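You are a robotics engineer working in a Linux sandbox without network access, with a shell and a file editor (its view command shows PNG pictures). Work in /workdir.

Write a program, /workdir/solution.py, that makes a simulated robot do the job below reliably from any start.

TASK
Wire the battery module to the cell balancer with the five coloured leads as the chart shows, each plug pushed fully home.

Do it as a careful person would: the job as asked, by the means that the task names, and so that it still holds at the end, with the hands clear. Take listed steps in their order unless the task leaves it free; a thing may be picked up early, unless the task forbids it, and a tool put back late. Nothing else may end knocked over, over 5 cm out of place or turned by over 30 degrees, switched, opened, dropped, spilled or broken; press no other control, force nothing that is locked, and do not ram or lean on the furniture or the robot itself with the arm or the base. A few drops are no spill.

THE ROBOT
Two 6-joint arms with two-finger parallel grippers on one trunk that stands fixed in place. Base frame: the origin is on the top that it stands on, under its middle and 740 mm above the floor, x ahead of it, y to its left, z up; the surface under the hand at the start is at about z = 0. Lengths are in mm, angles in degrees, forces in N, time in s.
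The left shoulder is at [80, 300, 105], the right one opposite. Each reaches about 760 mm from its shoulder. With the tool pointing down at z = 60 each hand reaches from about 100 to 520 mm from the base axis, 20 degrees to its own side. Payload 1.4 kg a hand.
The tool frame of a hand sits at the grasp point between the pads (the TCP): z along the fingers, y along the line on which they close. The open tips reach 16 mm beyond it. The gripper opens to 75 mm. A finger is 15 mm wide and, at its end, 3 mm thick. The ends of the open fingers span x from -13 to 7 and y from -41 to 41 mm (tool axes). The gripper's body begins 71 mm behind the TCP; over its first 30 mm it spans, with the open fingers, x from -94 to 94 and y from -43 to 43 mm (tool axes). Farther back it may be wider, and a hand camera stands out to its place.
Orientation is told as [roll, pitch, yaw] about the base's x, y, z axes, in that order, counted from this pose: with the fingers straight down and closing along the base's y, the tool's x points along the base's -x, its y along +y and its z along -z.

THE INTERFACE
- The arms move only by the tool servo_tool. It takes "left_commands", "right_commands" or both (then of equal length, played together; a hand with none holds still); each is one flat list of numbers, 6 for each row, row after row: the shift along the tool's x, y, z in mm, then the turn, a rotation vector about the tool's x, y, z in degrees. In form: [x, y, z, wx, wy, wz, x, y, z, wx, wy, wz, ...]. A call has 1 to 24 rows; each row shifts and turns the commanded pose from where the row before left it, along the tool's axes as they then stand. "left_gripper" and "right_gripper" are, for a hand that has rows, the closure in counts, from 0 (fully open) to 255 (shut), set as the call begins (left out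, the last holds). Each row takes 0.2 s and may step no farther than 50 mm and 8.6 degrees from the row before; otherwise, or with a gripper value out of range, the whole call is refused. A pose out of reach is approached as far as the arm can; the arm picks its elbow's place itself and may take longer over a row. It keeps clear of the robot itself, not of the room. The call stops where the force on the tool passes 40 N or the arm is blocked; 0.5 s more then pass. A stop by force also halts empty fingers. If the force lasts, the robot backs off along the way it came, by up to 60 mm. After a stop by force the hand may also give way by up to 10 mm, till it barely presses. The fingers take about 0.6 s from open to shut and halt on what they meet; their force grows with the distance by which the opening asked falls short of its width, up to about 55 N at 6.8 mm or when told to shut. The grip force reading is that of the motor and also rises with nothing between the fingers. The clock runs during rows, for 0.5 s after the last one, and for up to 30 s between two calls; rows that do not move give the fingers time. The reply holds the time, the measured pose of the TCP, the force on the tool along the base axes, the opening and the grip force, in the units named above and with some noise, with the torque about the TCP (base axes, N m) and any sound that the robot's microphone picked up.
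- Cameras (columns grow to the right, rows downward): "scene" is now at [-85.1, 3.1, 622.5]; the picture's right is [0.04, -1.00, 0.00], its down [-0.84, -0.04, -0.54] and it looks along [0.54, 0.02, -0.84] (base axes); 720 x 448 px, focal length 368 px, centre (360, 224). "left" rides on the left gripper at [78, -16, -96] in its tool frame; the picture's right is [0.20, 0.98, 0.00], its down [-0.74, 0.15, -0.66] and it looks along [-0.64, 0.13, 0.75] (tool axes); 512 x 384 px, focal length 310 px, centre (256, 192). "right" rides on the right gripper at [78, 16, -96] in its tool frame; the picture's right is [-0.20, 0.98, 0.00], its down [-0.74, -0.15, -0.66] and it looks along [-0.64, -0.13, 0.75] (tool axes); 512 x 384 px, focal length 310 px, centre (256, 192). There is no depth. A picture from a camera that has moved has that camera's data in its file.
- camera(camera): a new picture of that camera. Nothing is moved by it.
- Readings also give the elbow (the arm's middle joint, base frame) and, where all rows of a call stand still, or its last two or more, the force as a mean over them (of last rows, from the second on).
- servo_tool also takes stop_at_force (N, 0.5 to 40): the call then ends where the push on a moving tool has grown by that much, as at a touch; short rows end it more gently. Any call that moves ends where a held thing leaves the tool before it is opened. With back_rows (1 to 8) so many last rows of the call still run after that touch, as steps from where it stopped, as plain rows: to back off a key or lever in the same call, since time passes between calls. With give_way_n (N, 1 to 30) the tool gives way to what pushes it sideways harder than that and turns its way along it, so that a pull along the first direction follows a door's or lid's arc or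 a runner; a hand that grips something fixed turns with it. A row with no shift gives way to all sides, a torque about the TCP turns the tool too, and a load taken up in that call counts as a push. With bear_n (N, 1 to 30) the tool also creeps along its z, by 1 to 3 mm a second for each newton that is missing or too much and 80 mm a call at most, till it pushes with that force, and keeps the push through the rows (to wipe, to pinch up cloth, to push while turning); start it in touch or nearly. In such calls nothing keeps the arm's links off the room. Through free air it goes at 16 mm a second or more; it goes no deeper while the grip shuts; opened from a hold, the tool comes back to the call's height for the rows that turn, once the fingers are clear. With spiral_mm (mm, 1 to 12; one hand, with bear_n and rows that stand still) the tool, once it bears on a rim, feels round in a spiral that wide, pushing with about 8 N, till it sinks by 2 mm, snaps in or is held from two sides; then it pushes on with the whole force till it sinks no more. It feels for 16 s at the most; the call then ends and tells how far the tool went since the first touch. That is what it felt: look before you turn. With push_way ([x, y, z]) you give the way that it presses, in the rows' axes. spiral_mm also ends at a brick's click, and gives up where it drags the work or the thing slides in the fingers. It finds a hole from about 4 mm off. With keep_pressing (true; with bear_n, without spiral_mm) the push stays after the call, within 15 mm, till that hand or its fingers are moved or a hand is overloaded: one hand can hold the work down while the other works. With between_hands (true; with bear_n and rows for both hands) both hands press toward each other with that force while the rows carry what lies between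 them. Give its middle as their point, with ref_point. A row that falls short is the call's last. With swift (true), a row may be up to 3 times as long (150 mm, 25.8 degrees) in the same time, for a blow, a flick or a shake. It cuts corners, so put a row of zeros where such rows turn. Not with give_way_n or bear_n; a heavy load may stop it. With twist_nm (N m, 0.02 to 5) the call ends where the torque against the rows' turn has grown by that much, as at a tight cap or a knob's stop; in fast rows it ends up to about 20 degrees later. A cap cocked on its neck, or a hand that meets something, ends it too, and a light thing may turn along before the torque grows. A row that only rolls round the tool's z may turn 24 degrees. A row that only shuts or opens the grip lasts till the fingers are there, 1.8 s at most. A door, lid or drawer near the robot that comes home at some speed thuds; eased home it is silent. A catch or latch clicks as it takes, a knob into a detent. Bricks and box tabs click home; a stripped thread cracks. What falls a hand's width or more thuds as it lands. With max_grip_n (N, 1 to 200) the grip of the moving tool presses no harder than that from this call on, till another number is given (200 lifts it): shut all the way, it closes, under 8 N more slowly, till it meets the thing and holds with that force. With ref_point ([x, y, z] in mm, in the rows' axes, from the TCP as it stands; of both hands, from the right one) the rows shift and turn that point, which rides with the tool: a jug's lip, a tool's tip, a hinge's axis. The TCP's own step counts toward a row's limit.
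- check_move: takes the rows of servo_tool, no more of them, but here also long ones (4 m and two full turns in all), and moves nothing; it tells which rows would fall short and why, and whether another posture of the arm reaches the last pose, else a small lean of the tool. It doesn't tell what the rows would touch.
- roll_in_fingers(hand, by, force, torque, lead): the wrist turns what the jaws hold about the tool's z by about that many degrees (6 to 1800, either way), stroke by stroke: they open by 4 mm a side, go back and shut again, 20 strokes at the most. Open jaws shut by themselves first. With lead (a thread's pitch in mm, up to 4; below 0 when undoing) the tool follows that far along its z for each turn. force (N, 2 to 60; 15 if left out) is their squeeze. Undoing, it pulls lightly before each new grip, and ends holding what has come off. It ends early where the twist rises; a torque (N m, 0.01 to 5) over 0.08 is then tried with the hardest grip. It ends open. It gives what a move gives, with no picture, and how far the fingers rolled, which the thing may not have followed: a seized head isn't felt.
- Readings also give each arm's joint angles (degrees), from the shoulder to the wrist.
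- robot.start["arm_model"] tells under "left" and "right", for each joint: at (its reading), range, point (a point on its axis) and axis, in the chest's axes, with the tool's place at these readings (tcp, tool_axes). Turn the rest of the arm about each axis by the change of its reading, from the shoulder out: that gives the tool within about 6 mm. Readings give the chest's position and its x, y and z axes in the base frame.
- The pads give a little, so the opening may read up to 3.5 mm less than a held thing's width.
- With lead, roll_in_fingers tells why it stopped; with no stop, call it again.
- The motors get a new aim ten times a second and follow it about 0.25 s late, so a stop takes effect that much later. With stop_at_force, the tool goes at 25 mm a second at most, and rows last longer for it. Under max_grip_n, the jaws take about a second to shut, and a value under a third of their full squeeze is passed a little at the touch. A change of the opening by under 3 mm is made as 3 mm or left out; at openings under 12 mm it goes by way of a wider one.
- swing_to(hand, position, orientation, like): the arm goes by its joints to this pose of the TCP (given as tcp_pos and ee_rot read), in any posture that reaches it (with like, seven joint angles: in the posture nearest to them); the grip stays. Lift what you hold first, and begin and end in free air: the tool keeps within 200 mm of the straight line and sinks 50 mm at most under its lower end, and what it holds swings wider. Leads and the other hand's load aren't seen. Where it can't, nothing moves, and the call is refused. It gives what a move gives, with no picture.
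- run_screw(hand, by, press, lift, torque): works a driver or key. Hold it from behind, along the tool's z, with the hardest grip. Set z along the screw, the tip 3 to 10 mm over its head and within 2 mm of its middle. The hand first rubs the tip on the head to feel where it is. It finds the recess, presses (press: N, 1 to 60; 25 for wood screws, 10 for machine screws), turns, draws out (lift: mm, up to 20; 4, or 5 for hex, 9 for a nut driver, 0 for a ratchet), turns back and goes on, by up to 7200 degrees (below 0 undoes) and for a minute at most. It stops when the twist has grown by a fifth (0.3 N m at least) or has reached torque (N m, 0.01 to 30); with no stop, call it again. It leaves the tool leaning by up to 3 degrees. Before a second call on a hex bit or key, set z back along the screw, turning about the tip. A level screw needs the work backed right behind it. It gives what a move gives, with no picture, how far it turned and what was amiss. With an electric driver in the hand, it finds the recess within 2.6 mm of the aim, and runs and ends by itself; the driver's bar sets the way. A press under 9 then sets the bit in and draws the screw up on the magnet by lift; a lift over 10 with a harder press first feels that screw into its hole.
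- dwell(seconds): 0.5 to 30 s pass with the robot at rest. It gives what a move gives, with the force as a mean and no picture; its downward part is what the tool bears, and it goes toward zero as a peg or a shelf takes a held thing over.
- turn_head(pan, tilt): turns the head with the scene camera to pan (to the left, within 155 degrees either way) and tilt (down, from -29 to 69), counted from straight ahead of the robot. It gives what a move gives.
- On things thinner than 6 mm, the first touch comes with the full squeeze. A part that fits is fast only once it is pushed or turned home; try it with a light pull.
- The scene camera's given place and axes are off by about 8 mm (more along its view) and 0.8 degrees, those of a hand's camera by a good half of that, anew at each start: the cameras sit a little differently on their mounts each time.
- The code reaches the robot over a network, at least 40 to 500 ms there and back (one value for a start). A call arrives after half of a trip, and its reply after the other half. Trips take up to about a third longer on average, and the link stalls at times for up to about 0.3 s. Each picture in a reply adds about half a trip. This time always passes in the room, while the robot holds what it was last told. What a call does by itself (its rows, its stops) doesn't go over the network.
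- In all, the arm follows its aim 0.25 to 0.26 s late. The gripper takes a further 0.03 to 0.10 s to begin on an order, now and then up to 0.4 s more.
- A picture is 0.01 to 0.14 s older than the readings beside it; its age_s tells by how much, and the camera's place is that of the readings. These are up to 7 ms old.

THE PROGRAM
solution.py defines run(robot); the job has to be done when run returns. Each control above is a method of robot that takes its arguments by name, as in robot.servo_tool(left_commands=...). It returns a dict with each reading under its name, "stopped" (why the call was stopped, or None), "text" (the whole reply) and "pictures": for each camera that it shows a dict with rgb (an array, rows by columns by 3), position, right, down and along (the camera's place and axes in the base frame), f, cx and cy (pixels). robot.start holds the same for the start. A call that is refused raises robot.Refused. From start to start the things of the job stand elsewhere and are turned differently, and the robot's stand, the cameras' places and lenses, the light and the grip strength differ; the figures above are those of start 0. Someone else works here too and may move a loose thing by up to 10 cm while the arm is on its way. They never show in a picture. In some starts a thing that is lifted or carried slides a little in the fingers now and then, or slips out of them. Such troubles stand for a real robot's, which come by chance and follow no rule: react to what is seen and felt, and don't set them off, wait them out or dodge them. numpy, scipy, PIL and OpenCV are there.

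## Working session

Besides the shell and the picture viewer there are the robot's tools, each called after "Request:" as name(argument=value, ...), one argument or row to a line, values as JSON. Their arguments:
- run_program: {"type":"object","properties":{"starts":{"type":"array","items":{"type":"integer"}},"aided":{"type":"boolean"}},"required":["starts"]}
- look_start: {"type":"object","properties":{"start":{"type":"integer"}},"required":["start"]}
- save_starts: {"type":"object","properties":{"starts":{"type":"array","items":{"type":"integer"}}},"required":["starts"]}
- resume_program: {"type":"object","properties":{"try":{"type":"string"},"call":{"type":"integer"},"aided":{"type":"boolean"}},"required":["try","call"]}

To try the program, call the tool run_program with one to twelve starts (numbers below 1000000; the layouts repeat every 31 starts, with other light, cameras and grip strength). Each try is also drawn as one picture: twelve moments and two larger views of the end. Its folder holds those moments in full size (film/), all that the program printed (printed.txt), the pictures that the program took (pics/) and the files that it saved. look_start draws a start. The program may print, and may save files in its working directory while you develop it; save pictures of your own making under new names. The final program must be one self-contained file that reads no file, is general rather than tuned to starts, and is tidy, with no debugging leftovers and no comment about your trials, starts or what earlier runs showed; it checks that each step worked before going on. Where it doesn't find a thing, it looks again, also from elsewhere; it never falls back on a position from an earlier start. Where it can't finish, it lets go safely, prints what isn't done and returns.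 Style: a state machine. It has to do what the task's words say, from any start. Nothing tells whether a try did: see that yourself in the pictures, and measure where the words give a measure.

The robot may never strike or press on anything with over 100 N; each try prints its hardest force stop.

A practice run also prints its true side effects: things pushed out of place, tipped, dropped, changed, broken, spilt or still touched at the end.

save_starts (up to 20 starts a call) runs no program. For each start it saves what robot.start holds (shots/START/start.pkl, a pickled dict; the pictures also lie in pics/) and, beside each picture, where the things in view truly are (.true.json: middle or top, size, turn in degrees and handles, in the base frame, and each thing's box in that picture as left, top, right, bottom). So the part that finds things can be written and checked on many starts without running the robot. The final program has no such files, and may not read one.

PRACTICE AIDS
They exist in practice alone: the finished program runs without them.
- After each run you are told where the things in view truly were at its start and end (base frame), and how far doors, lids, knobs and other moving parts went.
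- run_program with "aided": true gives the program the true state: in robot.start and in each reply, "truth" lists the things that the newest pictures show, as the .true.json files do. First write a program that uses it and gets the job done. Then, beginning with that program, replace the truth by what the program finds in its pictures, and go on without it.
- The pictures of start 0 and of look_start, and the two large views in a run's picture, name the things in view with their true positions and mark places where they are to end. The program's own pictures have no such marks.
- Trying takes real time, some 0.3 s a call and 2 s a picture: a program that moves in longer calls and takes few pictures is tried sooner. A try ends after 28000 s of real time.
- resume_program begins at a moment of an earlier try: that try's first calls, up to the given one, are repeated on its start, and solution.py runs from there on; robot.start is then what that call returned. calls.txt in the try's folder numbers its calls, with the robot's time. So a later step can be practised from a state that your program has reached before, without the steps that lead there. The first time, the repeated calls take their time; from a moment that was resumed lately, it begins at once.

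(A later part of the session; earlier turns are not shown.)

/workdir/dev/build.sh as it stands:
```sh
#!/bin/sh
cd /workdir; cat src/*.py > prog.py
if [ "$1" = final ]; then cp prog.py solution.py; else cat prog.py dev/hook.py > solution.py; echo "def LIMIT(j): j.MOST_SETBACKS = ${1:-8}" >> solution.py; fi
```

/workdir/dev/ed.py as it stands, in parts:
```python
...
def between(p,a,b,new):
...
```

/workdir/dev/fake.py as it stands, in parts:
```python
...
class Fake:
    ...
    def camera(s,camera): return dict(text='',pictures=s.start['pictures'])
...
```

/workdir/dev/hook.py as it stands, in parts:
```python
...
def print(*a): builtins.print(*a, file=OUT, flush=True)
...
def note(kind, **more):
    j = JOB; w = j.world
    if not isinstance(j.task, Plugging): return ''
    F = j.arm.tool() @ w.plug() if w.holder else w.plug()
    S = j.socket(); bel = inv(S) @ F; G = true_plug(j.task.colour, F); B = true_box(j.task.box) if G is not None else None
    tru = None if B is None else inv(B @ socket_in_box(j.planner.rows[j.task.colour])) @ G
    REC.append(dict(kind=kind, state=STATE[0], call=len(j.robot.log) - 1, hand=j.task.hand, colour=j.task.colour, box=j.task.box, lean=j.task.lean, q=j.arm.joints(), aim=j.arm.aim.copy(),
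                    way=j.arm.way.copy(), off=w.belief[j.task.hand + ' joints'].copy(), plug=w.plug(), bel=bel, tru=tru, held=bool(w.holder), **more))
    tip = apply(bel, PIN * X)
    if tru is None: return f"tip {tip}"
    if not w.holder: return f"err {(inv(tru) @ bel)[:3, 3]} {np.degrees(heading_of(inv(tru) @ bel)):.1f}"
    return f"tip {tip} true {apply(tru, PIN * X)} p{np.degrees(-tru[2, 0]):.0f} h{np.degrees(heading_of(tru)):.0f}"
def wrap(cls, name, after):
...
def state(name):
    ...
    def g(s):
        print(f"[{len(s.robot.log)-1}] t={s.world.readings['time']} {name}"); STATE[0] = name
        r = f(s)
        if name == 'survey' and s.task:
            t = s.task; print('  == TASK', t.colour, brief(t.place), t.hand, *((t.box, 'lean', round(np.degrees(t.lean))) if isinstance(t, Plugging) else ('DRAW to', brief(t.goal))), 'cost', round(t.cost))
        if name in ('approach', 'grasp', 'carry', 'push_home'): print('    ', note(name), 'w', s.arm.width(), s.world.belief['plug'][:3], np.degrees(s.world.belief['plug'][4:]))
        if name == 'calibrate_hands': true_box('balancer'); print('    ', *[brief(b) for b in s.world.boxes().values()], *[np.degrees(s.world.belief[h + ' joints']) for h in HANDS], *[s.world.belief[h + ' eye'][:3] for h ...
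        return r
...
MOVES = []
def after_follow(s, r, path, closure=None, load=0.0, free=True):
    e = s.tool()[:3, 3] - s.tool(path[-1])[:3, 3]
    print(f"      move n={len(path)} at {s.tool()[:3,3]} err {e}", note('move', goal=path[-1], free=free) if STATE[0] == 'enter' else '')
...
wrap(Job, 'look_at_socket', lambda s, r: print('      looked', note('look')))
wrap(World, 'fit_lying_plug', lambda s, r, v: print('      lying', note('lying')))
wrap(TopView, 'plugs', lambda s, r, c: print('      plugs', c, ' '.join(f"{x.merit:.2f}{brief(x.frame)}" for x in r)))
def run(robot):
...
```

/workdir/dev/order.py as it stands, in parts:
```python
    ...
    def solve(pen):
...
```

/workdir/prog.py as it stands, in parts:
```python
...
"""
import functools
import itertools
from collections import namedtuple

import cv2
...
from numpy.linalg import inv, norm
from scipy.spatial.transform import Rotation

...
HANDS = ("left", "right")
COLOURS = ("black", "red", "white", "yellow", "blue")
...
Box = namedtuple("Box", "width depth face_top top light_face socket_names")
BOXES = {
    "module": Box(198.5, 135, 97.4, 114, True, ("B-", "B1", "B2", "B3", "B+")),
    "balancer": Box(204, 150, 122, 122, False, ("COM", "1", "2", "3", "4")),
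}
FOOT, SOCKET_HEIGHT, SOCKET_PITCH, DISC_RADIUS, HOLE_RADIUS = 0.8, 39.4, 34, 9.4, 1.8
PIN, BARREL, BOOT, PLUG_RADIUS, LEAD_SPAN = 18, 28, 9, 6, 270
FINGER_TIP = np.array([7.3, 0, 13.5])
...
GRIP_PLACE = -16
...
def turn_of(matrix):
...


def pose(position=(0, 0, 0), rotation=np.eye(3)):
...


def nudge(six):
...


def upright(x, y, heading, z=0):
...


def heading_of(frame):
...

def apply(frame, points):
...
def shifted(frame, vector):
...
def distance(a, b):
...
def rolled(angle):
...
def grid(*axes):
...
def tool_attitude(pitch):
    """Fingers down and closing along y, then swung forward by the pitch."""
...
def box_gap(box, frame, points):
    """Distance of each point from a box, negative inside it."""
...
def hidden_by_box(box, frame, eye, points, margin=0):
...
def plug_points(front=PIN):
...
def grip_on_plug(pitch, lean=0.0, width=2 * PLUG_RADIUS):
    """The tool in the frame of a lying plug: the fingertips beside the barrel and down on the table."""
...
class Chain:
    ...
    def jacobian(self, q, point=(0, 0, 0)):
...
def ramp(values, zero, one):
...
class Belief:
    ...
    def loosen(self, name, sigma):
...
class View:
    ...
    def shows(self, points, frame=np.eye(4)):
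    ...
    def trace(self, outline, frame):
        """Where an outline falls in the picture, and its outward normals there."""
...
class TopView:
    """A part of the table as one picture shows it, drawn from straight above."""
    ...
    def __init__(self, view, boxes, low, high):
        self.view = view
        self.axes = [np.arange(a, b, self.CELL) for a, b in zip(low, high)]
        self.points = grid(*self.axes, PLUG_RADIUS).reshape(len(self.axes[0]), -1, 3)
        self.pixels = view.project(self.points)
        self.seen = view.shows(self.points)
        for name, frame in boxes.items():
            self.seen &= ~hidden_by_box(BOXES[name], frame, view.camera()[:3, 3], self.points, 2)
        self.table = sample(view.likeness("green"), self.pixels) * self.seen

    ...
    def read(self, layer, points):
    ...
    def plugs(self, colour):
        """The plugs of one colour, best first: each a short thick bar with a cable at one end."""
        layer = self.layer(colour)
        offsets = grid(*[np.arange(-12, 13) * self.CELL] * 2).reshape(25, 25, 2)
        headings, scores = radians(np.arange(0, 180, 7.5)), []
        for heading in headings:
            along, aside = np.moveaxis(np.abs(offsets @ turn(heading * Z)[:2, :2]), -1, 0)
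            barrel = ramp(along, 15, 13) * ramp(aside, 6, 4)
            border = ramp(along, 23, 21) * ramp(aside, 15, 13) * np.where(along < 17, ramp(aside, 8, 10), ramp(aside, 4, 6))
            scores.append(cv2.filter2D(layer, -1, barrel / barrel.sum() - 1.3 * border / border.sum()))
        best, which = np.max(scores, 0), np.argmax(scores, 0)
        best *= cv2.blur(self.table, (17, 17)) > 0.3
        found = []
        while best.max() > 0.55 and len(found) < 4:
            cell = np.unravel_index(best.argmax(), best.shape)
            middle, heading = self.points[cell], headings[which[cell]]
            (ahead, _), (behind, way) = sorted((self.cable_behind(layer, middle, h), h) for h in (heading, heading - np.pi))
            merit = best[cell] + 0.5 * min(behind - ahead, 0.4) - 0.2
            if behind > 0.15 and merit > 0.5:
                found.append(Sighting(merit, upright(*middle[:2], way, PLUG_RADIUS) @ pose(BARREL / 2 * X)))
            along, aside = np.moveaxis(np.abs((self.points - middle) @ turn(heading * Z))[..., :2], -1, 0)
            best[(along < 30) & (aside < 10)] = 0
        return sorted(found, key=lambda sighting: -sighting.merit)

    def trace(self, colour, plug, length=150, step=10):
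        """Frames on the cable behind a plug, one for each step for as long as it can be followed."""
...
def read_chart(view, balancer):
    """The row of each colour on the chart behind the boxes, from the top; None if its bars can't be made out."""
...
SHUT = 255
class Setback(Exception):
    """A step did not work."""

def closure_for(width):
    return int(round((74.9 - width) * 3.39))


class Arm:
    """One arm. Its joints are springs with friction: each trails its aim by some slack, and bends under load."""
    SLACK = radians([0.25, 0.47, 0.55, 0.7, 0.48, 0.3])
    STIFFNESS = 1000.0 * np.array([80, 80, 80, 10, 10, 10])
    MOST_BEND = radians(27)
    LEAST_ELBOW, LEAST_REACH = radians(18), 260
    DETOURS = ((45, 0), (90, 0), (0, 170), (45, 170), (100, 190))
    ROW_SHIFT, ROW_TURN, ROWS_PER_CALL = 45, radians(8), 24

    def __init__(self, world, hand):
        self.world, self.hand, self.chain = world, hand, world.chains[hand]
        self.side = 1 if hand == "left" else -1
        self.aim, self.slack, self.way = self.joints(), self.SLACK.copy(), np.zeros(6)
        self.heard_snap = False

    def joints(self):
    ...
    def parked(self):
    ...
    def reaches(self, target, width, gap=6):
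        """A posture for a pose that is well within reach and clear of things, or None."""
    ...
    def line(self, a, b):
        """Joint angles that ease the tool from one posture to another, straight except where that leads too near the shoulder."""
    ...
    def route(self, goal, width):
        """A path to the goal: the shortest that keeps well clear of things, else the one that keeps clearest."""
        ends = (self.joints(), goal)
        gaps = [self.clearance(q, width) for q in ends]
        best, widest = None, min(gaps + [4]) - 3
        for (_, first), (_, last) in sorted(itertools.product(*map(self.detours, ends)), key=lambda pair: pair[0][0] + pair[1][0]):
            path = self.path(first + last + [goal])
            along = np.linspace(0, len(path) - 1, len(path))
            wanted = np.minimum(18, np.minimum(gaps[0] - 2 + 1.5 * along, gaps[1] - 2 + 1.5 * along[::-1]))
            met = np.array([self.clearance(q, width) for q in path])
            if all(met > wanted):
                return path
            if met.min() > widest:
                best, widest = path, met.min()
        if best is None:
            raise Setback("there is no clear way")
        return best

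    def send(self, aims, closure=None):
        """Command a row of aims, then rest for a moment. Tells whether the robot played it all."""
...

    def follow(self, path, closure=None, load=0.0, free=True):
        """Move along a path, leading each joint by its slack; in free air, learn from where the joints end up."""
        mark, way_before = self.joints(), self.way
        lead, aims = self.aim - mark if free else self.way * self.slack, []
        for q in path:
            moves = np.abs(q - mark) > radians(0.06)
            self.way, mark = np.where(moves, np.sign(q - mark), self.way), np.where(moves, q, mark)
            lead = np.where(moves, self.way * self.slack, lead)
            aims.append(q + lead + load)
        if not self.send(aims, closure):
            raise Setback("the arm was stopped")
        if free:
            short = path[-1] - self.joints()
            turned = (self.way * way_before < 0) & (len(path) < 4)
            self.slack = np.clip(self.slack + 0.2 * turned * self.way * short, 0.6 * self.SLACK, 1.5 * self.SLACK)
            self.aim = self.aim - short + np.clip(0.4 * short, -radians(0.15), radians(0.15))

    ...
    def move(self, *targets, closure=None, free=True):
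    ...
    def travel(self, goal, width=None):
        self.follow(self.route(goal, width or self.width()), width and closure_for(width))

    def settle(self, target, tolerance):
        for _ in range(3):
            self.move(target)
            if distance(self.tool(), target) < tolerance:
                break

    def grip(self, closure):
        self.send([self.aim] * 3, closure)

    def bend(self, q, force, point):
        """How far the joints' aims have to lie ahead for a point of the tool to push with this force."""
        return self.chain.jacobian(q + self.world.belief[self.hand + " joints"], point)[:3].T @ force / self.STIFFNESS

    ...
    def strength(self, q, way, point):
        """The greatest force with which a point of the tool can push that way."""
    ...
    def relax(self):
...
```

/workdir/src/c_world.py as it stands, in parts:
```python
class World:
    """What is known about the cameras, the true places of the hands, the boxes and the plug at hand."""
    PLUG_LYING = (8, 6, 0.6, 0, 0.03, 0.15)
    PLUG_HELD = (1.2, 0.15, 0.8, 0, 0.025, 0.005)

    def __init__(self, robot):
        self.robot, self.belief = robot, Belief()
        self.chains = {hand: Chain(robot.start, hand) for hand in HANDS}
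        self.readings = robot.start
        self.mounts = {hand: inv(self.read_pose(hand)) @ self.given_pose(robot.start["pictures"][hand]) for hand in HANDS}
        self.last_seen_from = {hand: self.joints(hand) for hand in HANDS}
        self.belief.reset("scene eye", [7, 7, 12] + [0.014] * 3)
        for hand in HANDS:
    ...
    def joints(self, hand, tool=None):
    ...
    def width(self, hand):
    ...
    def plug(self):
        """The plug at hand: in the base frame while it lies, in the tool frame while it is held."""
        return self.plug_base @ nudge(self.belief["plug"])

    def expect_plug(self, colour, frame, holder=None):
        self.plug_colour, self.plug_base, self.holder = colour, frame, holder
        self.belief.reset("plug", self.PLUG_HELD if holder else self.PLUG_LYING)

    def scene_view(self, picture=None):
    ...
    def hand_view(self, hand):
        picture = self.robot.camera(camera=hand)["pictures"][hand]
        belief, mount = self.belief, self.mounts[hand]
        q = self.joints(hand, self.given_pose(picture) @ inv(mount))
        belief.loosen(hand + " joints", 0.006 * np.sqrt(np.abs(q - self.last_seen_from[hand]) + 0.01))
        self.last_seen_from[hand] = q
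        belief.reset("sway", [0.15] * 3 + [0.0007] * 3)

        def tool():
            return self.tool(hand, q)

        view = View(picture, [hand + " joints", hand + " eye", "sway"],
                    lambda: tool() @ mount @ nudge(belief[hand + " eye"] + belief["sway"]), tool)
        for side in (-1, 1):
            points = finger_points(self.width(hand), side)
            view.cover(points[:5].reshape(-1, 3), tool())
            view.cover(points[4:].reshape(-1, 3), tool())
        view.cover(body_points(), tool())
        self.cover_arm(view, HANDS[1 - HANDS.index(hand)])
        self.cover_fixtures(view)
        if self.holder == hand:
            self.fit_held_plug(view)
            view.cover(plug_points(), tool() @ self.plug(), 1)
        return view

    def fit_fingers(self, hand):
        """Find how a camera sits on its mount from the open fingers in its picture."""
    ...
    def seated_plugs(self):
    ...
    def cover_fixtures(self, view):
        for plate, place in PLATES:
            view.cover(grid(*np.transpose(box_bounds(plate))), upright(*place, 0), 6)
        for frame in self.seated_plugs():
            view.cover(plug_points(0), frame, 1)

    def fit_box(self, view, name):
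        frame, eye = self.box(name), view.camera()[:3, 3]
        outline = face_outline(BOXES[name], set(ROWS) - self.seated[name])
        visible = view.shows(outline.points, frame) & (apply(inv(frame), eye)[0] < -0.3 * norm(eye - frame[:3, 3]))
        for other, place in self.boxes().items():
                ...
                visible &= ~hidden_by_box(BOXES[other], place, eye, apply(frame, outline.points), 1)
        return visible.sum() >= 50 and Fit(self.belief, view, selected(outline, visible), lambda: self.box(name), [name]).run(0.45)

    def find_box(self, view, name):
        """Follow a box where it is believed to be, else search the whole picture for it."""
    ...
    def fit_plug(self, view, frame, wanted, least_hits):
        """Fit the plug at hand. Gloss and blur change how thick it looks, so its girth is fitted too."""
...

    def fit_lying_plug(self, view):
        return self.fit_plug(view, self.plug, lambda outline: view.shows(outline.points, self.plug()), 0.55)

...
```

```bash
cd /workdir && python3 - <<'E'
import sys; sys.path.insert(0,'dev'); from ed import *
sub(A,("Box(198.5, 135, 97.4, 114","Box(198.2, 135, 98, 114"),("Box(204, 150, 122, 122","Box(204.5, 150, 122.7, 122.7"),("0.8, 39.4, 34, 9.4, 1.8","1.9, 40, 34, 9.35, 2.2"),
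 ("from scipy.spatial.transform","from scipy.linalg import null_space\nfrom scipy.optimize import nnls\nfrom scipy.spatial.transform"))
sub(B,("""        for name, frame in boxes.items():
            self.seen &= ~hidden_by_box(BOXES[name], frame, view.camera()[:3, 3], self.points, 2)
""","""        self.shaded = np.zeros_like(self.seen)
        for name, frame in boxes.items():
            self.seen &= ~hidden_by_box(BOXES[name], frame, view.camera()[:3, 3], self.points, 2)
            self.shaded |= box_gap(BOXES[name], frame, self.points) < 14
"""),("        best *= cv2.blur(self.table, (17, 17)) > 0.3\n","        best *= (cv2.blur(self.table, (17, 17)) > 0.3) & ~(self.shaded & (colour == \"black\"))\n"))
s=open(C).read()
sub(C,("""    PLUG_LYING = (8, 6, 0.6, 0, 0.03, 0.15)
    PLUG_HELD = (1.2, 0.15, 0.8, 0, 0.025, 0.005)
""","""    # Spreads of a plug's place, as shifts and as turns about the spot where it is gripped.
    LYING, NUDGED = (8, 6, 0.6, 0, 0.03, 0.15), (3, 3, 0, 0, 0, 0.1)
    HELD, CREEPING, SLIPPED = (1.2, 0.15, 0.8, 0, 0.025, 0.005), (0.3, 0, 0.2, 0, 0.008, 0.001), (4, 0, 2.5, 0, 0.2, 0)
    IN_SOCKET = (4, 0.3, 0.3, 0, 0.02, 0.02)
    GEAR_PLAY = radians([0.2, 0, 0, 0, 0, 0])
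"""),
("""        return self.plug_base @ nudge(self.belief["plug"])
""","""        return self.plug_base @ pose(GRIP_PLACE * X) @ nudge(self.belief["plug"]) @ pose(-GRIP_PLACE * X)
"""),
("def expect_plug(self, colour, frame, holder=None):","def expect_plug(self, colour, frame, spread, holder=None):"),
("""self.PLUG_HELD if holder else self.PLUG_LYING)
""","""spread)

    def insist(self, fit, block, spread):
        """Fit a thing where it is believed to be; failing that, allow that it has moved, but ask for a better match."""
        if fit(0.5):
            return True
        cov = self.belief.cov.copy()
        self.belief.loosen(block, spread)
        if fit(0.62):
            return True
        self.belief.cov = cov
        return False
"""),
("0.006 * np.sqrt(np.abs(q - self.last_seen_from[hand]) + 0.01))","0.006 * np.sqrt(np.abs(q - self.last_seen_from[hand]) + 0.01) + self.GEAR_PLAY)"),
("    def fit_box(self, view, name):","    def fit_box(self, view, name, least_hits=0.5):"),
("lambda: self.box(name), [name]).run(0.45)","lambda: self.box(name), [name]).run(least_hits)"),
)
s=open(C).read(); i=s.index("    def fit_lying_plug"); open(C,'w').write(s[:i]+'''    def fit_loose_plug(self, view, least_hits=0.5):
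        return self.fit_plug(view, self.plug, lambda outline: view.shows(outline.points, self.plug()), least_hits)

    def fit_held_plug(self, view):
        def frame():
            return view.tool() @ self.plug()

        def between_fingers(outline):
            return np.abs(view.trace(outline, frame())[1][:, 1]) > 0.6

        self.belief.loosen("plug", self.CREEPING)
        return self.insist(lambda least_hits: self.fit_plug(view, frame, between_fingers, least_hits + 0.1), "plug", self.SLIPPED)

    def plug_gap(self, view, colour, socket):
        """How far a plug stands out of its socket, or None if it can't be made out there."""
        view = copy.copy(view)
        view.free = view.open
        for guess in (0, 7, 14):
            self.expect_plug(colour, socket @ pose(-guess * X), self.IN_SOCKET)
            if self.fit_loose_plug(view, 0.6):
                return -apply(inv(socket), self.plug()[:3, 3])[0]
        return None

''')
sub(C,("""        for frame in self.seated_plugs():
            view.cover(plug_points(0), frame, 1)
""","""        view.open = view.free.copy()
        for frame in self.seated_plugs():
            view.cover(plug_points(0), frame, 1)
"""))
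sub(A,("import functools\n","import copy\nimport functools\n"))

# ---- motion
sub(D,("    DETOURS = ((45, 0), (90, 0), (0, 170), (45, 170), (100, 190))\n","""    DETOURS = ((45, 0), (90, 0), (0, 170), (45, 170), (100, 190), (-50, 190))
    RUN_UP, HELD_BACK = radians(0.5), 22
    STEERING_WEIGHT = np.array([1, 1, 1, 15, 15, 15])
"""),
('''that keeps well clear of things, else the one that keeps clearest."""''','''that keeps well clear of things, else the one that keeps clearest, else None."""'''),
("""        if best is None:
            raise Setback("there is no clear way")
""",""),
("""        self.follow(self.route(goal, width or self.width()), width and closure_for(width))
""","""        path = None if goal is None else self.route(goal, width or self.width())
        if path is None:
            raise Setback("there is no clear way")
        self.follow(path, width and closure_for(width))
"""),
("def follow(self, path, closure=None, load=0.0, free=True):","def follow(self, path, closure=None, free=True):"),
("aims.append(q + lead + load)","aims.append(q + lead)"),
("""        if free:
            short =""","""        if free:
            if distance(self.tool(), self.tool(path[-1])) > self.HELD_BACK:
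                raise HeldBack("something holds the hand back")
            short ="""),
("""def closure_for(""",'''class HeldBack(Setback):
    """A hand is caught on something."""


def closure_for('''),
)
between(D,"    def settle(self","    def grip(self",'''    def steering(self, q, point):
        return self.chain.jacobian(q + self.world.belief[self.hand + " joints"], point) * self.STEERING_WEIGHT[:, None]

    def run_up(self, target, onward, point):
        """Come to a pose with the slack of every joint taken up, such that a point of the tool can creep onward and be steered."""
        q = self.near(target)
        steering = self.steering(q, point)
        wishes = [20 * onward] + [5 * onward + aside for across in null_space([onward]).T for aside in (1.5 * across, -1.5 * across)]
        way = np.array(min(itertools.product((-1, 1), repeat=6),
                           key=lambda way: sum(nnls(steering * way, np.r_[wish, 0, 0, 0])[1] for wish in wishes)))
        self.follow(self.path([q - way * self.RUN_UP]) + [q - way * self.RUN_UP * share for share in (1, 0.5, 0)])

    def creep(self, point, *targets):
        """Bring a point of the tool where these poses have it, slowly and with no joint turning back, so that slack plays no part."""
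        q = self.joints()
        self.aim = q + self.way * self.slack
        aims = [self.aim]
        for target in targets:
            tool = self.tool(q)
            wish = np.r_[apply(target, point) - apply(tool, point), turn_of(target[:3, :3] @ tool[:3, :3].T)]
            step = self.way * nnls(self.steering(q, point) * self.way, wish * self.STEERING_WEIGHT)[0]
            aims += list(np.linspace(aims[-1], aims[-1] + step, int(norm(wish[:3]) / 3) + 2)[1:])
            q = q + step
        if not self.send(aims[1:]):
            raise Setback("the arm was stopped")

''')
sub(D,("        return self.chain.jacobian(q + self.world.belief[self.hand + \" joints\"], point)[:3].T @ force / self.STIFFNESS","        return self.steering(q, point)[:3].T @ force / self.STIFFNESS"))
E
cat > src/e_job.py <<'E'
# ---------------------------------------------------------------- job

PITCH, STEEP_PITCH = radians([45, 10])
PICK_WIDTH, RELEASE_WIDTH, DRAW_WIDTH, HELD_WIDTH = 23, 19, 32, 10.8
CARRY_HEIGHT, STANDOFF = 75, 16
PICK_LEANS, PUSH_LEANS = radians([0, 6, -6, 12, -12]), radians([0, 15, -15, 30, -30, 42, -42])
HELD = inv(grip_on_plug(PITCH)) @ pose(-1.7 * Z)
ENOUGH_FORCE = 32
# Poses from which to look at a lying plug: the tool's pitch in degrees, and how far back and up from the grip.
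GLANCES = ((25, 25, 60), (25, 50, 70), (35, 30, 55), (25, 25, 100), (44, 35, 45), (25, 25, 130), (35, 0, 110))
# Places from which to look over the table: the hand, and the box and the distance to the left of its middle.
LOOKOUTS = (("right", "balancer", -170), ("left", "module", 170), ("right", "balancer", 40), ("left", "module", -40))
# Aims for the pin, aside and up from the middle of the hole.
ENTRY_TRIALS = ((0, 0.3), (0, 0.3), (0, 2.2), (0, -1.6), (1.8, 1.2), (-1.8, -0.6), (-1.8, 1.2), (1.8, -0.6),
                (0, 4), (0, -3.5), (3.5, 0.3), (-3.5, 0.3))
# Forces with which to feel for the hole, each with the least depth that the pin then reads if it is in.
PROBES, DEPTH_ON_RIM = ((4, 2.5), (10, 6), (15, 9.5)), 1
# Pushes along the socket, aside and up.
PUSHES = ((20, 0, 0), (24, 0, 0), (27, 0, 0), (30, 0, 0), (32, 0, 0), (5, 0, 0), (31, 0, -3), (31, 3, 0), (31, -3, 0), (31, 0, 3))

# A plug on the table, and the top view that shows it.
Loose = namedtuple("Loose", "colour place top")
# Plugging: take the plug that lies at `place` with this grip, and push it into a box with the hand leaning.
Plugging = namedtuple("Plugging", "cost colour place hand grip glance box lean")
# Pressing: take a new hold of a plug that sticks in its socket, and push it home.
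Pressing = namedtuple("Pressing", "cost colour place hand box lean")
# Drawing: take hold of a lead at `place` and lay that part of it down at `goal`.
Drawing = namedtuple("Drawing", "cost colour place hand grip goal")


def cheapest(tasks):
    return min(tasks, key=lambda task: task.cost, default=None)


class Planner:
    """Works out which plug to take next, with which hand and how."""

    def __init__(self, world, arms, rows):
        self.world, self.arms, self.rows = world, arms, rows
        self.stuck, self.failures, self.phantoms = [], [], []

    def open_boxes(self, colour):
        return [name for name in BOXES if self.rows[colour] not in self.world.seated[name]]

    def plugged_boxes(self, colour):
        return [name for name in BOXES if name not in self.open_boxes(colour)]

    def socket(self, colour, box):
        return self.world.socket(box, self.rows[colour])

    def failures_at(self, place):
        return [failed for failed in self.failures if distance(failed.place, place) < 20]

    def penalty(self, hand, place):
        return sum(400 + 400 * (failed.hand == hand) for failed in self.failures_at(place))

    def likeliest(self, colour, sightings):
        """The loose plugs of a colour, from left to right, among sightings from several pictures."""
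        kept, phantoms = [], [place for name, place in self.phantoms if name == colour]
        for sighting, top in sorted(sightings, key=lambda pair: -pair[0].merit):
            if all(distance(sighting.frame, place) > 22 for place in [plug.place for plug in kept] + phantoms):
                kept.append(Loose(colour, sighting.frame, top))
        leftward = self.world.box("balancer")[:3, 1]
        return sorted(kept[:len(self.open_boxes(colour))], key=lambda plug: -plug.place[:3, 3] @ leftward)

    # ---- the order of work

    def overhang(self, colour, boxes):
        """Points of a lead that hang over the table when it is plugged into one box or both."""
        knots = [apply(self.socket(colour, box), -np.outer(lengths, X)) for box, lengths in zip(boxes, ((37, 147), (147, 37)))]
        if len(boxes) == 1:
            return np.linspace(*knots[0], 15)
        share = np.linspace(0, 1, 40)[:, None]
        return sum(math.comb(3, k) * share ** k * (1 - share) ** (3 - k) * knot for k, knot in enumerate(np.vstack(knots)))

    def cover(self, colour, boxes, plug):
        """How much a plugged lead is in the way of taking a plug, from 0 to 1."""
        if not boxes:
            return 0
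        offsets = self.overhang(colour, boxes)[:, None] - apply(plug, grid(range(-40, PIN + 1, 6), 0, 0))
        return ramp(norm(offsets[..., :2], axis=-1).min(), 30, 10)

    def cover_now(self, colour, plug):
        return sum(self.cover(other, self.plugged_boxes(other), plug) for other in COLOURS if other != colour)

    def ordered(self, loose):
        """The loose plugs with the boxes they go to, first those that leave the fewest others under a hanging lead."""
        items = []
        for colour, plugs in loose.items():
            boxes = self.open_boxes(colour)
            if len(plugs) == 1:
                boxes.sort(key=lambda box: distance(self.socket(colour, box), plugs[0].place))
            items += zip(plugs, boxes)

        @functools.cache
        def cover(colour, boxes, number):
            plug = items[number][0]
            return (colour != plug.colour) * self.cover(colour, boxes, plug.place)

        @functools.cache
        def cost(number, left):
            plug, box = items[number]
            done = [(items[k][0].colour, items[k][1]) for k in range(len(items)) if k not in left]
            plugged = {colour: tuple(name for name in BOXES if (colour, name) in done or name in self.plugged_boxes(colour))
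                       for colour in COLOURS}
            half_done = sum(len(boxes) == 1 for colour, boxes in plugged.items() if colour != plug.colour)
            return (min(1, sum(cover(colour, boxes, number) for colour, boxes in plugged.items())) + 0.12 * half_done
                    + 1e-4 * len(left) * distance(plug.place, self.socket(plug.colour, box))
                    + min((cost(k, left - {number}) for k in left - {number}), default=0))

        everything = frozenset(range(len(items)))
        return [items[number] for number in sorted(everything, key=lambda number: cost(number, everything))]

    # ---- ways to do it

    def ways_to_push(self, arm, socket):
        """The leans in which a hand can plug this socket, each with its effort; a leaning wrist can push harder."""
        for lean in PUSH_LEANS:
            postures = [arm.reaches(shifted(socket @ pose(-back * X) @ rolled(lean) @ inv(HELD), rise * Z), RELEASE_WIDTH, 3)
                        for back, rise in ((0, 0), (PIN + STANDOFF, 0), (PIN + STANDOFF, CARRY_HEIGHT - SOCKET_HEIGHT))]
            if all(q is not None for q in postures):
                force = arm.strength(postures[0], socket[:3, 0], HELD[:3, 3])
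                yield 15 * max(ENOUGH_FORCE - force, 0) + 40 * abs(lean), lean

    def easiest_pushes(self, colour):
        return {(hand, box): push for hand, box in itertools.product(HANDS, self.open_boxes(colour))
                if (push := min(self.ways_to_push(self.arms[hand], self.socket(colour, box)), default=None))}

    @staticmethod
    def way_to_take(arm, plug):
        """A grip on a lying plug and a posture from which to look at it first, or None."""
        grips = (grip_on_plug(PITCH, lean, PICK_WIDTH) for lean in PICK_LEANS)
        grip = next((grip for grip in grips if arm.reaches(plug @ grip, PICK_WIDTH) is not None), None)
        for pitch, back, rise in GLANCES if grip is not None else ():
            glance = arm.reaches(shifted(plug @ pose(-back * X) @ grip_on_plug(radians(pitch)), rise * Z), PICK_WIDTH, 10)
            if glance is not None:
                return grip, glance
        return None

    def pluggings(self, plug, best_box, pushes):
        for hand, arm in self.arms.items():
            way = self.way_to_take(arm, plug.place)
            for box in [box for box in BOXES if way and (hand, box) in pushes]:
                socket, (effort, lean) = self.socket(plug.colour, box), pushes[hand, box]
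                cost = effort + 500 * (box != best_box) - 0.05 * arm.side * (plug.place[1, 3] + socket[1, 3])
                yield Plugging(cost + self.penalty(hand, plug.place), plug.colour, plug.place, hand, *way, box, lean)

    def task_for(self, plug, box, lead):
        """Plug it in; but if an end of its lead lies badly, draw that one clear first."""
        pushes = self.easiest_pushes(plug.colour)
        for end in lead:
            if len(self.failures_at(end.place)) >= 2 or not any(self.pluggings(end, box, pushes)):
                drawing = cheapest(self.drawings(end, pushes))
                if drawing and drawing.cost < 2000:
                    return drawing
        return cheapest(self.pluggings(plug, box, pushes))

    def pressing(self, colour, box):
        socket = self.socket(colour, box)
        tried = [(failed.hand, failed.lean) for failed in self.failures_at(socket) if isinstance(failed, Pressing)]
        return cheapest(Pressing(effort + 300 * tried.count((hand, lean)) + 60 * sum(hand == other for other, _ in tried),
                                 colour, socket, hand, box, lean)
                        for hand, arm in self.arms.items() for effort, lean in self.ways_to_push(arm, socket))

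    def open_places(self, plug, hands):
        """Places before the boxes where a plug could be laid down and taken up again, the best first."""
        balancer = self.world.box("balancer")
        anchors = [self.socket(plug.colour, box) for box in self.plugged_boxes(plug.colour)]
        aside = apply(inv(balancer), plug.place[:3, 3])[1]
        places = [balancer @ upright(-back, np.clip(aside, -190, 400) + shift, heading, PLUG_RADIUS)
                  for back in (50, 90, 130, 165) for shift in range(-160, 161, 40) for heading in radians([0, 30, -30])]

        def cost(place):
            turned = norm(turn_of(place[:3, :3].T @ plug.place[:3, :3]))
            clutter = plug.top.clutter(apply(place, grid(range(-60, 20, 5), range(-20, 21, 5), 0)))
            return distance(place, plug.place) + 60 * turned + 500 * clutter + 300 * self.cover_now(plug.colour, place)

        for place in sorted(places, key=cost):
            slack = all(distance(anchor @ pose(-BARREL * X), place @ pose(-BARREL * X)) < LEAD_SPAN - 50 for anchor in anchors)
            if slack and distance(place, plug.place) > 45 and any(self.way_to_take(self.arms[hand], place) for hand in hands):
                yield place

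    def drawings(self, plug, pushes):
        """Ways to move a plug to an open place, by its barrel or by its cable, with the fingers nearly upright."""
        holds = [plug.place] + [frame @ pose(-GRIP_PLACE * X) for frame in plug.top.trace(plug.colour, plug.place)[1::2]]
        grips = [upright(GRIP_PLACE, 0, flip) @ pose(-GRIP_PLACE * X) @ grip_on_plug(pitch)
                 for pitch in (STEEP_PITCH, 3 * STEEP_PITCH) for flip in (0, np.pi)]
        places = list(itertools.islice(self.open_places(plug, {hand for hand, _ in pushes}), 3))
        for (hand, arm), (number, hold), grip in itertools.product(self.arms.items(), enumerate(holds), grips):
            q = arm.reaches(hold @ grip, DRAW_WIDTH, 12)
            for rank, place in enumerate(places if q is not None else []):
                goal = place @ inv(plug.place) @ hold
                end = arm.reaches(goal @ grip, DRAW_WIDTH, 12)
                if end is not None and np.abs(end - q).max() < radians(170):
                    crowd = plug.top.clutter(apply(hold, grid(GRIP_PLACE + np.arange(-12, 13, 4), (-18, -14, -10, 10, 14, 18), 0)))
                    cost = 25 * number + 40 * rank + 600 * crowd + 300 * self.cover_now(plug.colour, hold) + 30 * norm(end - q)
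                    yield Drawing(cost + self.penalty(hand, hold) - 0.2 * arm.side * hold[1, 3], plug.colour, hold, hand, grip, goal)
                    break


class Job:
    """The state machine. Each state does one step, checks it, and returns the next state."""
    MOST_SETBACKS = 30

    def __init__(self, robot):
        self.robot, self.world = robot, World(robot)
        self.arms = {hand: Arm(self.world, hand) for hand in HANDS}
        self.planner, self.task, self.top, self.trouble, self.setbacks = None, None, None, None, 0

    def run(self):
        state = self.clear_view
        while state:
            try:
                state = state()
            except (Setback, self.robot.Refused) as trouble:
                print(f"{state.__name__}: {trouble}")
                self.trouble, self.setbacks = trouble, self.setbacks + 1
                state = self.recover if self.setbacks < self.MOST_SETBACKS + 4 else None
        self.report()

    @property
    def arm(self):
        return self.arms[self.task.hand]

    def socket(self):
        return self.planner.socket(self.task.colour, self.task.box)

    def report(self):
        missing = [(colour, name) for colour in COLOURS for name in (self.planner.open_boxes(colour) if self.planner else BOXES)]
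        missing += self.planner.stuck if self.planner else []
        print("Not done: " + ", ".join(f"{colour} lead to the {name}" for colour, name in missing) if missing else "All ten plugs are home.")

    def turn_head(self, pan, tilt):
        self.world.readings = self.robot.turn_head(pan=pan, tilt=tilt)

    def look(self, hand):
        """A picture from a hand, and the boxes that could be fitted in it."""
        view = self.world.hand_view(hand)
        return view, [name for name in BOXES if self.world.fit_box(view, name)]

    def go_and_look(self, hand, target):
        """Look from a pose; None if the hand can't get there."""
        arm = self.arms[hand]
        q = arm.reaches(target, PICK_WIDTH, 12)
        path = None if q is None else arm.route(q, PICK_WIDTH)
        if path is None:
            return None
        arm.follow(path, closure_for(PICK_WIDTH))
        view, _ = self.look(hand)
        return view

    def park(self, hand):
        arm = self.arms[hand]
        if np.abs(arm.joints() - arm.parked()).max() > radians(5):
            arm.travel(arm.parked())

    # ---- getting ready

    def clear_view(self):
        for hand, arm in self.arms.items():
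            x, y, _ = arm.tool()[:3, 3]
            raised = arm.solve(pose((x - 60, y, 165), tool_attitude(radians(25))))
            arm.follow(arm.path([raised, arm.parked()]))
            self.world.fit_fingers(hand)
        return self.study_bench

    def study_bench(self):
        for pan, tilt in ((0, 38), (-15, 34), (15, 42), (0, 28)):
            self.turn_head(pan, tilt)
            view = self.world.scene_view()
            if all([self.world.find_box(view, name) for name in ("balancer", "module")]):
                rows = read_chart(view, self.world.box("balancer"))
                if rows:
                    self.planner = Planner(self.world, self.arms, rows)
                    self.turn_head(0, 57)
                    return self.calibrate_hands
        print("The boxes or the chart could not be made out.")
        return None

    def calibrate_hands(self):
        for hand, name in zip(HANDS, BOXES):
            any(self.go_and_look(hand, self.world.box(name) @ pose((-back, 0, 100), tool_attitude(radians(35)))) for back in (110, 70))
            self.park(hand)
        return self.survey

    # ---- choosing the next plug

    def views_of_table(self):
        """Top views of the table: from the head, then from the hands, then from the head turned aside."""
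        world = self.world
        view = world.scene_view()
        world.fit_box(view, "balancer")
        if not world.find_box(view, "module"):
            raise Setback("the module isn't in sight")
        self.top = TopView(view, world.boxes(), (60, -560), (700, 560))
        yield self.top
        for hand, name, aside in LOOKOUTS:
            spot = world.box(name) @ pose((-40, aside, 0))
            view = self.go_and_look(hand, spot @ pose((-120, 0, 170), tool_attitude(0)))
            if view:
                top = TopView(view, world.boxes(), spot[:2, 3] - 200, spot[:2, 3] + 200)
                self.park(hand)
                yield top
        for pan in (35, -35):
            self.turn_head(pan, 57)
            view = world.scene_view()
            self.turn_head(0, 57)
            yield TopView(view, world.boxes(), (0, -700), (750, 700))

    def tasks(self):
        """Things to do, the best first: with leads of which all loose ends are seen, and after every view with the others too."""
        planner = self.planner
        sightings = {colour: [] for colour in COLOURS if planner.open_boxes(colour)}
        for top in self.views_of_table():
            yield from (planner.pressing(colour, box) for colour, box in planner.stuck)
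            for colour in sightings:
                sightings[colour] += [(sighting, top) for sighting in top.plugs(colour)]
            loose = {colour: planner.likeliest(colour, seen) for colour, seen in sightings.items()}
            order = planner.ordered(loose)
            for plug, box in order:
                lead = loose[plug.colour]
                if len(lead) == len(planner.open_boxes(plug.colour)):
                    yield planner.task_for(plug, box, lead)
        yield from (planner.task_for(plug, box, loose[plug.colour]) for plug, box in order)

    def survey(self):
        planner, self.task = self.planner, None
        if self.setbacks >= self.MOST_SETBACKS:
            return None
        if not planner.stuck and not any(map(planner.open_boxes, COLOURS)):
            return self.inspect
        self.task = next(filter(None, self.tasks()), None)
        if not self.task:
            planner.phantoms.clear()
            raise Setback("no plug can be taken")
        return {Plugging: self.approach, Pressing: self.regrip, Drawing: self.draw_clear}[type(self.task)]

    def draw_clear(self):
        arm, task = self.arm, self.task
        start, end = task.place @ task.grip, task.goal @ task.grip
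        arm.travel(arm.near(shifted(start, 45 * Z), arm.solve(start)), DRAW_WIDTH)
        arm.run_up(shifted(start, 20 * Z), -Z, FINGER_TIP)
        for rise in (8, -5):
            arm.creep(FINGER_TIP, shifted(start, rise * Z))
        arm.grip(SHUT)
        for q in arm.line(arm.near(shifted(start, 18 * Z)), arm.solve(shifted(end, 18 * Z)))[::2]:
            arm.follow([q], free=False)
            if distance(arm.tool(), arm.tool(q)) > 18:
                raise Setback("the lead is caught")
        arm.move(shifted(end, 2 * Z), free=False)
        self.planner.failures.append(task)
        return self.withdraw

    # ---- taking it

    def approach(self):
        arm, world, task = self.arm, self.world, self.task
        arm.travel(task.glance, PICK_WIDTH)
        view, _ = self.look(arm.hand)
        top = TopView(view, world.boxes(), task.place[:2, 3] - 110, task.place[:2, 3] + 110)
        near = [sighting.frame for sighting in top.plugs(task.colour)
                if np.all(np.abs(apply(inv(task.place), sighting.frame[:3, 3])) < (32, 20, 1)) and sighting.frame[:3, 0] @ task.place[:3, 0] > 0.8]
        if not near:
            self.planner.phantoms.append((task.colour, task.place))
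            raise Setback("the plug isn't where it was seen")
        world.expect_plug(task.colour, near[0], World.LYING)
        if not world.fit_loose_plug(view):
            raise Setback("the plug's outline isn't clear")
        return self.grasp

    def grasp(self):
        arm, world = self.arm, self.world

        def at_plug(rise):
            plug = world.plug()
            return shifted(upright(*plug[:2, 3], heading_of(plug), PLUG_RADIUS) @ self.task.grip, rise * Z)

        arm.run_up(at_plug(26), -Z, FINGER_TIP)
        view = world.hand_view(arm.hand)
        world.insist(lambda least_hits: world.fit_loose_plug(view, least_hits), "plug", World.NUDGED)
        for rise in (14, 3, -4):
            arm.creep(FINGER_TIP, at_plug(rise))
        self.close_on_plug()
        return self.carry

    def close_on_plug(self):
        along = (inv(self.arm.tool() @ HELD) @ self.world.plug())[0, 3]
        self.arm.grip(SHUT)
        self.check_hold()
        self.world.expect_plug(self.task.colour, HELD @ pose(along * X), World.HELD, self.arm.hand)

    def check_hold(self):
        if abs(self.arm.width() - HELD_WIDTH) > 1.2:
            raise Setback("the fingers don't have the barrel")

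    def carry(self):
        arm, world = self.arm, self.world
        plug, low = arm.tool() @ world.plug(), shifted(arm.tool(), 6 * Z)
        lengths = (42, 30, 20) if self.planner.cover_now(self.task.colour, plug) else ()
        backs = (shifted(low, -length * plug[:3, 0]) for length in lengths)
        back = next((back for back in backs if arm.reaches(back, HELD_WIDTH, 4) is not None), shifted(low, 15 * Z - 12 * plug[:3, 0]))
        arm.move(back, arm.raised(back, CARRY_HEIGHT - (back @ world.plug())[2, 3]))
        arm.travel(arm.solve(self.tool_at(-STANDOFF - 4, 0, CARRY_HEIGHT - SOCKET_HEIGHT)))
        self.look_at_socket()
        return self.enter

    # ---- plugging it in

    def tool_at(self, depth, aside=0.0, up=0.0):
        """The tool's pose with the pin's tip this deep in the socket."""
        return self.socket() @ pose((depth - PIN, aside, up)) @ rolled(self.task.lean) @ inv(self.world.plug())

    def pin(self):
        """The pin's tip in the tool frame."""
        return apply(self.world.plug(), PIN * X)

    def tip(self):
        """The pin's tip in the socket's frame."""
        return apply(inv(self.socket()) @ self.arm.tool(), self.pin())

    def push(self, depth, force, aside=0.0, up=0.0):
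        return self.arm.push(self.tool_at(depth, aside, up), self.socket()[:3, :3] @ force, self.world.plug()[:3, 3])

    def look_at_socket(self):
        world, box = self.world, self.task.box
        self.check_hold()
        view = world.hand_view(self.arm.hand)
        if not world.insist(lambda least_hits: world.fit_box(view, box, least_hits - 0.05), box, BOXES[box].light_face * np.array([6, 6, 0.05])):
            raise Setback("the socket isn't where it was seen")
        slip = inv(HELD) @ world.plug()
        if abs(slip[0, 3]) > 8 or abs(slip[2, 0]) > 0.2:
            raise Setback("the plug has slipped in the fingers")

    def enter(self):
        arm = self.arm
        arm.heard_snap = False
        for aim in ENTRY_TRIALS:
            arm.run_up(self.tool_at(-STANDOFF, *aim), self.socket()[:3, 0], self.pin())
            for depth in (-9, -4):
                self.look_at_socket()
                arm.creep(self.pin(), self.tool_at(depth, *aim))
            arm.creep(self.pin(), self.tool_at(0, *aim), self.tool_at(8, *aim))
            if self.feel_hole(aim):
                return self.push_home
        raise Setback("the pin didn't find the hole")

    def feel_hole(self, aim):
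        """Whether the pin is in: it sinks further as the push grows, or it won't come out. If not, it has been drawn back."""
        arm, depths = self.arm, []
        for force, least in PROBES:
            self.push(8 + force / 2, (force, 0, 0), *aim)
            depths.append(self.tip()[0])
            if depths[-1] < least and not arm.heard_snap:
                break
            if arm.heard_snap or len(depths) == len(PROBES):
                return True
        arm.relax()
        arm.move(self.tool_at(min(depths[0], 0) - 9, *self.tip()[1:]), free=False)
        if self.tip()[0] > depths[0] - 2:
            return True
        self.world.plug_base = self.world.plug_base @ pose(0.7 * np.clip(DEPTH_ON_RIM - depths[0], -5, 5) * X)
        return False

    def push_home(self):
        for force in PUSHES:
            if self.arm.heard_snap or not self.push(PIN + 3, force):
                break
        return self.let_go

    def let_go(self):
        arm, world, task = self.arm, self.world, self.task
        world.holder = None
        world.seated[task.box].add(self.planner.rows[task.colour])
        if not arm.heard_snap:
            print(f"The {task.colour} plug hasn't snapped into the {task.box} yet.")
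            self.planner.stuck.append((task.colour, task.box))
            self.planner.failures.append(task)
            self.setbacks += 1
        if task.box == "module":
            world.belief.loosen("module", (1.5, 1, 0.012))
        arm.relax()
        arm.relax()
        arm.grip(closure_for(RELEASE_WIDTH))
        inward, _, up = (self.socket() @ rolled(task.lean))[:3, :3].T
        off = shifted(arm.tool(), 20 * up - 6 * inward)
        arm.move(off, arm.raised(shifted(off, -20 * inward), 45))
        self.park(arm.hand)
        return self.survey

    def regrip(self):
        """Take a new hold of a plug that isn't home."""
        arm, world, task = self.arm, self.world, self.task

        def at_plug(rise, plug):
            return plug @ rolled(task.lean) @ pose(rise * Z) @ inv(HELD)

        arm.travel(arm.solve(at_plug(35, self.socket() @ pose(-25 * X))), PICK_WIDTH)
        view, _ = self.look(arm.hand)
        gap = world.plug_gap(view, task.colour, self.socket())
        if gap is None and self.planner.failures_at(task.place):
            self.unseat(task.colour, task.box)
        if gap is None:
            raise Setback("the plug can't be made out in its socket")
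        plug = self.socket() @ pose(-gap * X)
        arm.run_up(at_plug(20, plug), -(plug @ rolled(task.lean))[:3, 2], FINGER_TIP)
        for rise in (9, 0):
            arm.creep(FINGER_TIP, at_plug(rise, plug))
        self.close_on_plug()
        self.unseat(task.colour, task.box)
        arm.heard_snap = gap < 1
        self.push(PIN, (12, 0, 0))
        return self.push_home

    def unseat(self, colour, box):
        self.world.seated[box].discard(self.planner.rows[colour])
        self.planner.stuck = [other for other in self.planner.stuck if other != (colour, box)]

    def inspect(self):
        """Look at every plug once more, since work on one lead may have pulled at another."""
        world, planner = self.world, self.planner
        for hand, box in zip(HANDS, BOXES):
            gaps = {colour: [] for colour in COLOURS}
            for aside in (35, -35, 0):
                view = self.go_and_look(hand, world.box(box) @ pose((-45, aside, 135), tool_attitude(radians(10))))
                for colour in COLOURS if view else ():
                    gaps[colour].append(world.plug_gap(view, colour, planner.socket(colour, box)))
            self.park(hand)
            print(box, gaps)
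        return None

    # ---- getting out of trouble

    def recover(self):
        if not self.task:
            for hand in HANDS:
                self.arms[hand].relax()
                self.park(hand)
            return self.survey if self.planner else None
        self.planner.failures.append(self.task)
        self.arm.relax()
        if self.world.holder and self.arm.width() > 3:
            depth, *offset = self.tip()
            return self.let_go if depth > 5 and norm(offset) < 5 else self.set_down
        self.world.holder = None
        return self.withdraw

    def set_down(self):
        """Lay the plug on an open place or, if the hand is caught, back where it was."""
        arm, task = self.arm, self.task
        places = [] if isinstance(self.trouble, HeldBack) else self.planner.open_places(Loose(task.colour, task.place, self.top), [arm.hand])
        place = next(iter(places), task.place)
        spot = place @ (self.planner.way_to_take(arm, place) or [grip_on_plug(PITCH)])[0]
        try:
            if self.tip()[0] > -10:
                arm.move(shifted(arm.tool(), -15 * self.socket()[:3, 0]), free=False)
            arm.move(arm.raised(arm.tool(), max(CARRY_HEIGHT - arm.tool()[2, 3], 0)), free=False)
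            arm.travel(arm.solve(shifted(spot, 50 * Z)))
            arm.move(shifted(spot, 1 * Z), free=False)
        finally:
            self.world.holder = None
        return self.withdraw

    def withdraw(self):
        arm = self.arm
        arm.grip(closure_for(PICK_WIDTH))
        if arm.tool()[2, 3] < 90:
            arm.move(arm.raised(arm.tool(), 95 - arm.tool()[2, 3]))
        self.park(arm.hand)
        return self.survey


def run(robot):
    Job(robot).run()
E
python3 - <<'E'
import sys; sys.path.insert(0,'/workdir/dev'); import os; os.chdir('/workdir'); from ed import *
sub(A,("import itertools\n","import itertools\nimport math\n"))
sub('dev/hook.py',("if not isinstance(j.task, Plugging): return ''","if not isinstance(j.task, (Plugging, Pressing)): return ''"),
("if isinstance(t, Plugging) else","if not isinstance(t, Drawing) else"),("print('  == TASK', t.colour,","print('  == TASK', type(t).__name__[:5], t.colour, f'cover {s.planner.cover_now(t.colour, t.place):.1f}',"),
("def after_follow(s, r, path, closure=None, load=0.0, free=True):","def after_follow(s, r, path, closure=None, free=True):"),
("wrap(World, 'fit_lying_plug', lambda s, r, v:","wrap(Arm, 'creep', lambda s, r, p, *T: print('      creep err', apply(s.tool(), p) - apply(T[-1], p), note('creep') if STATE[0] == 'enter' else ''))\nwrap(World, 'fit_loose_plug', lambda s, r, v, *a:"),
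("wrap(TopView, 'plugs', lambda s, r, c: print(","wrap(Job, 'feel_hole', lambda s, r, a: print('    feel', a, r, note('feel', result=r)))\nwrap(TopView, 'plugs', lambda s, r, c: print("))
E
sh dev/build.sh && python3 -c "import solution" && cat dev/fake.py | head -40
```

```text
  File "<stdin>", line 25
    ""","""spread)
        ^^^^^^^^^^
SyntaxError: invalid syntax. Perhaps you forgot a comma?
Traceback (most recent call last):
  File "<string>", line 1, in <module>
    import solution
  File "/workdir/solution.py", line 1624, in <module>
    wrap(Arm, 'creep', lambda s, r, p, *T: print('      creep err', apply(s.tool(), p) - apply(T[-1], p), note('creep') if STATE[0] == 'enter' else ''))
    ~~~~^^^^^^^^^^^^^^^^^^^^^^^^^^^^^^^^^^^^^^^^^^^^^^^^^^^^^^^^^^^^^^^^^^^^^^^^^^^^^^^^^^^^^^^^^^^^^^^^^^^^^^^^^^^^^^^^^^^^^^^^^^^^^^^^^^^^^^^^^^^^^^^^
  File "/workdir/solution.py", line 1591, in wrap
    f = getattr(cls, name)
AttributeError: type object 'Arm' has no attribute 'creep'
```

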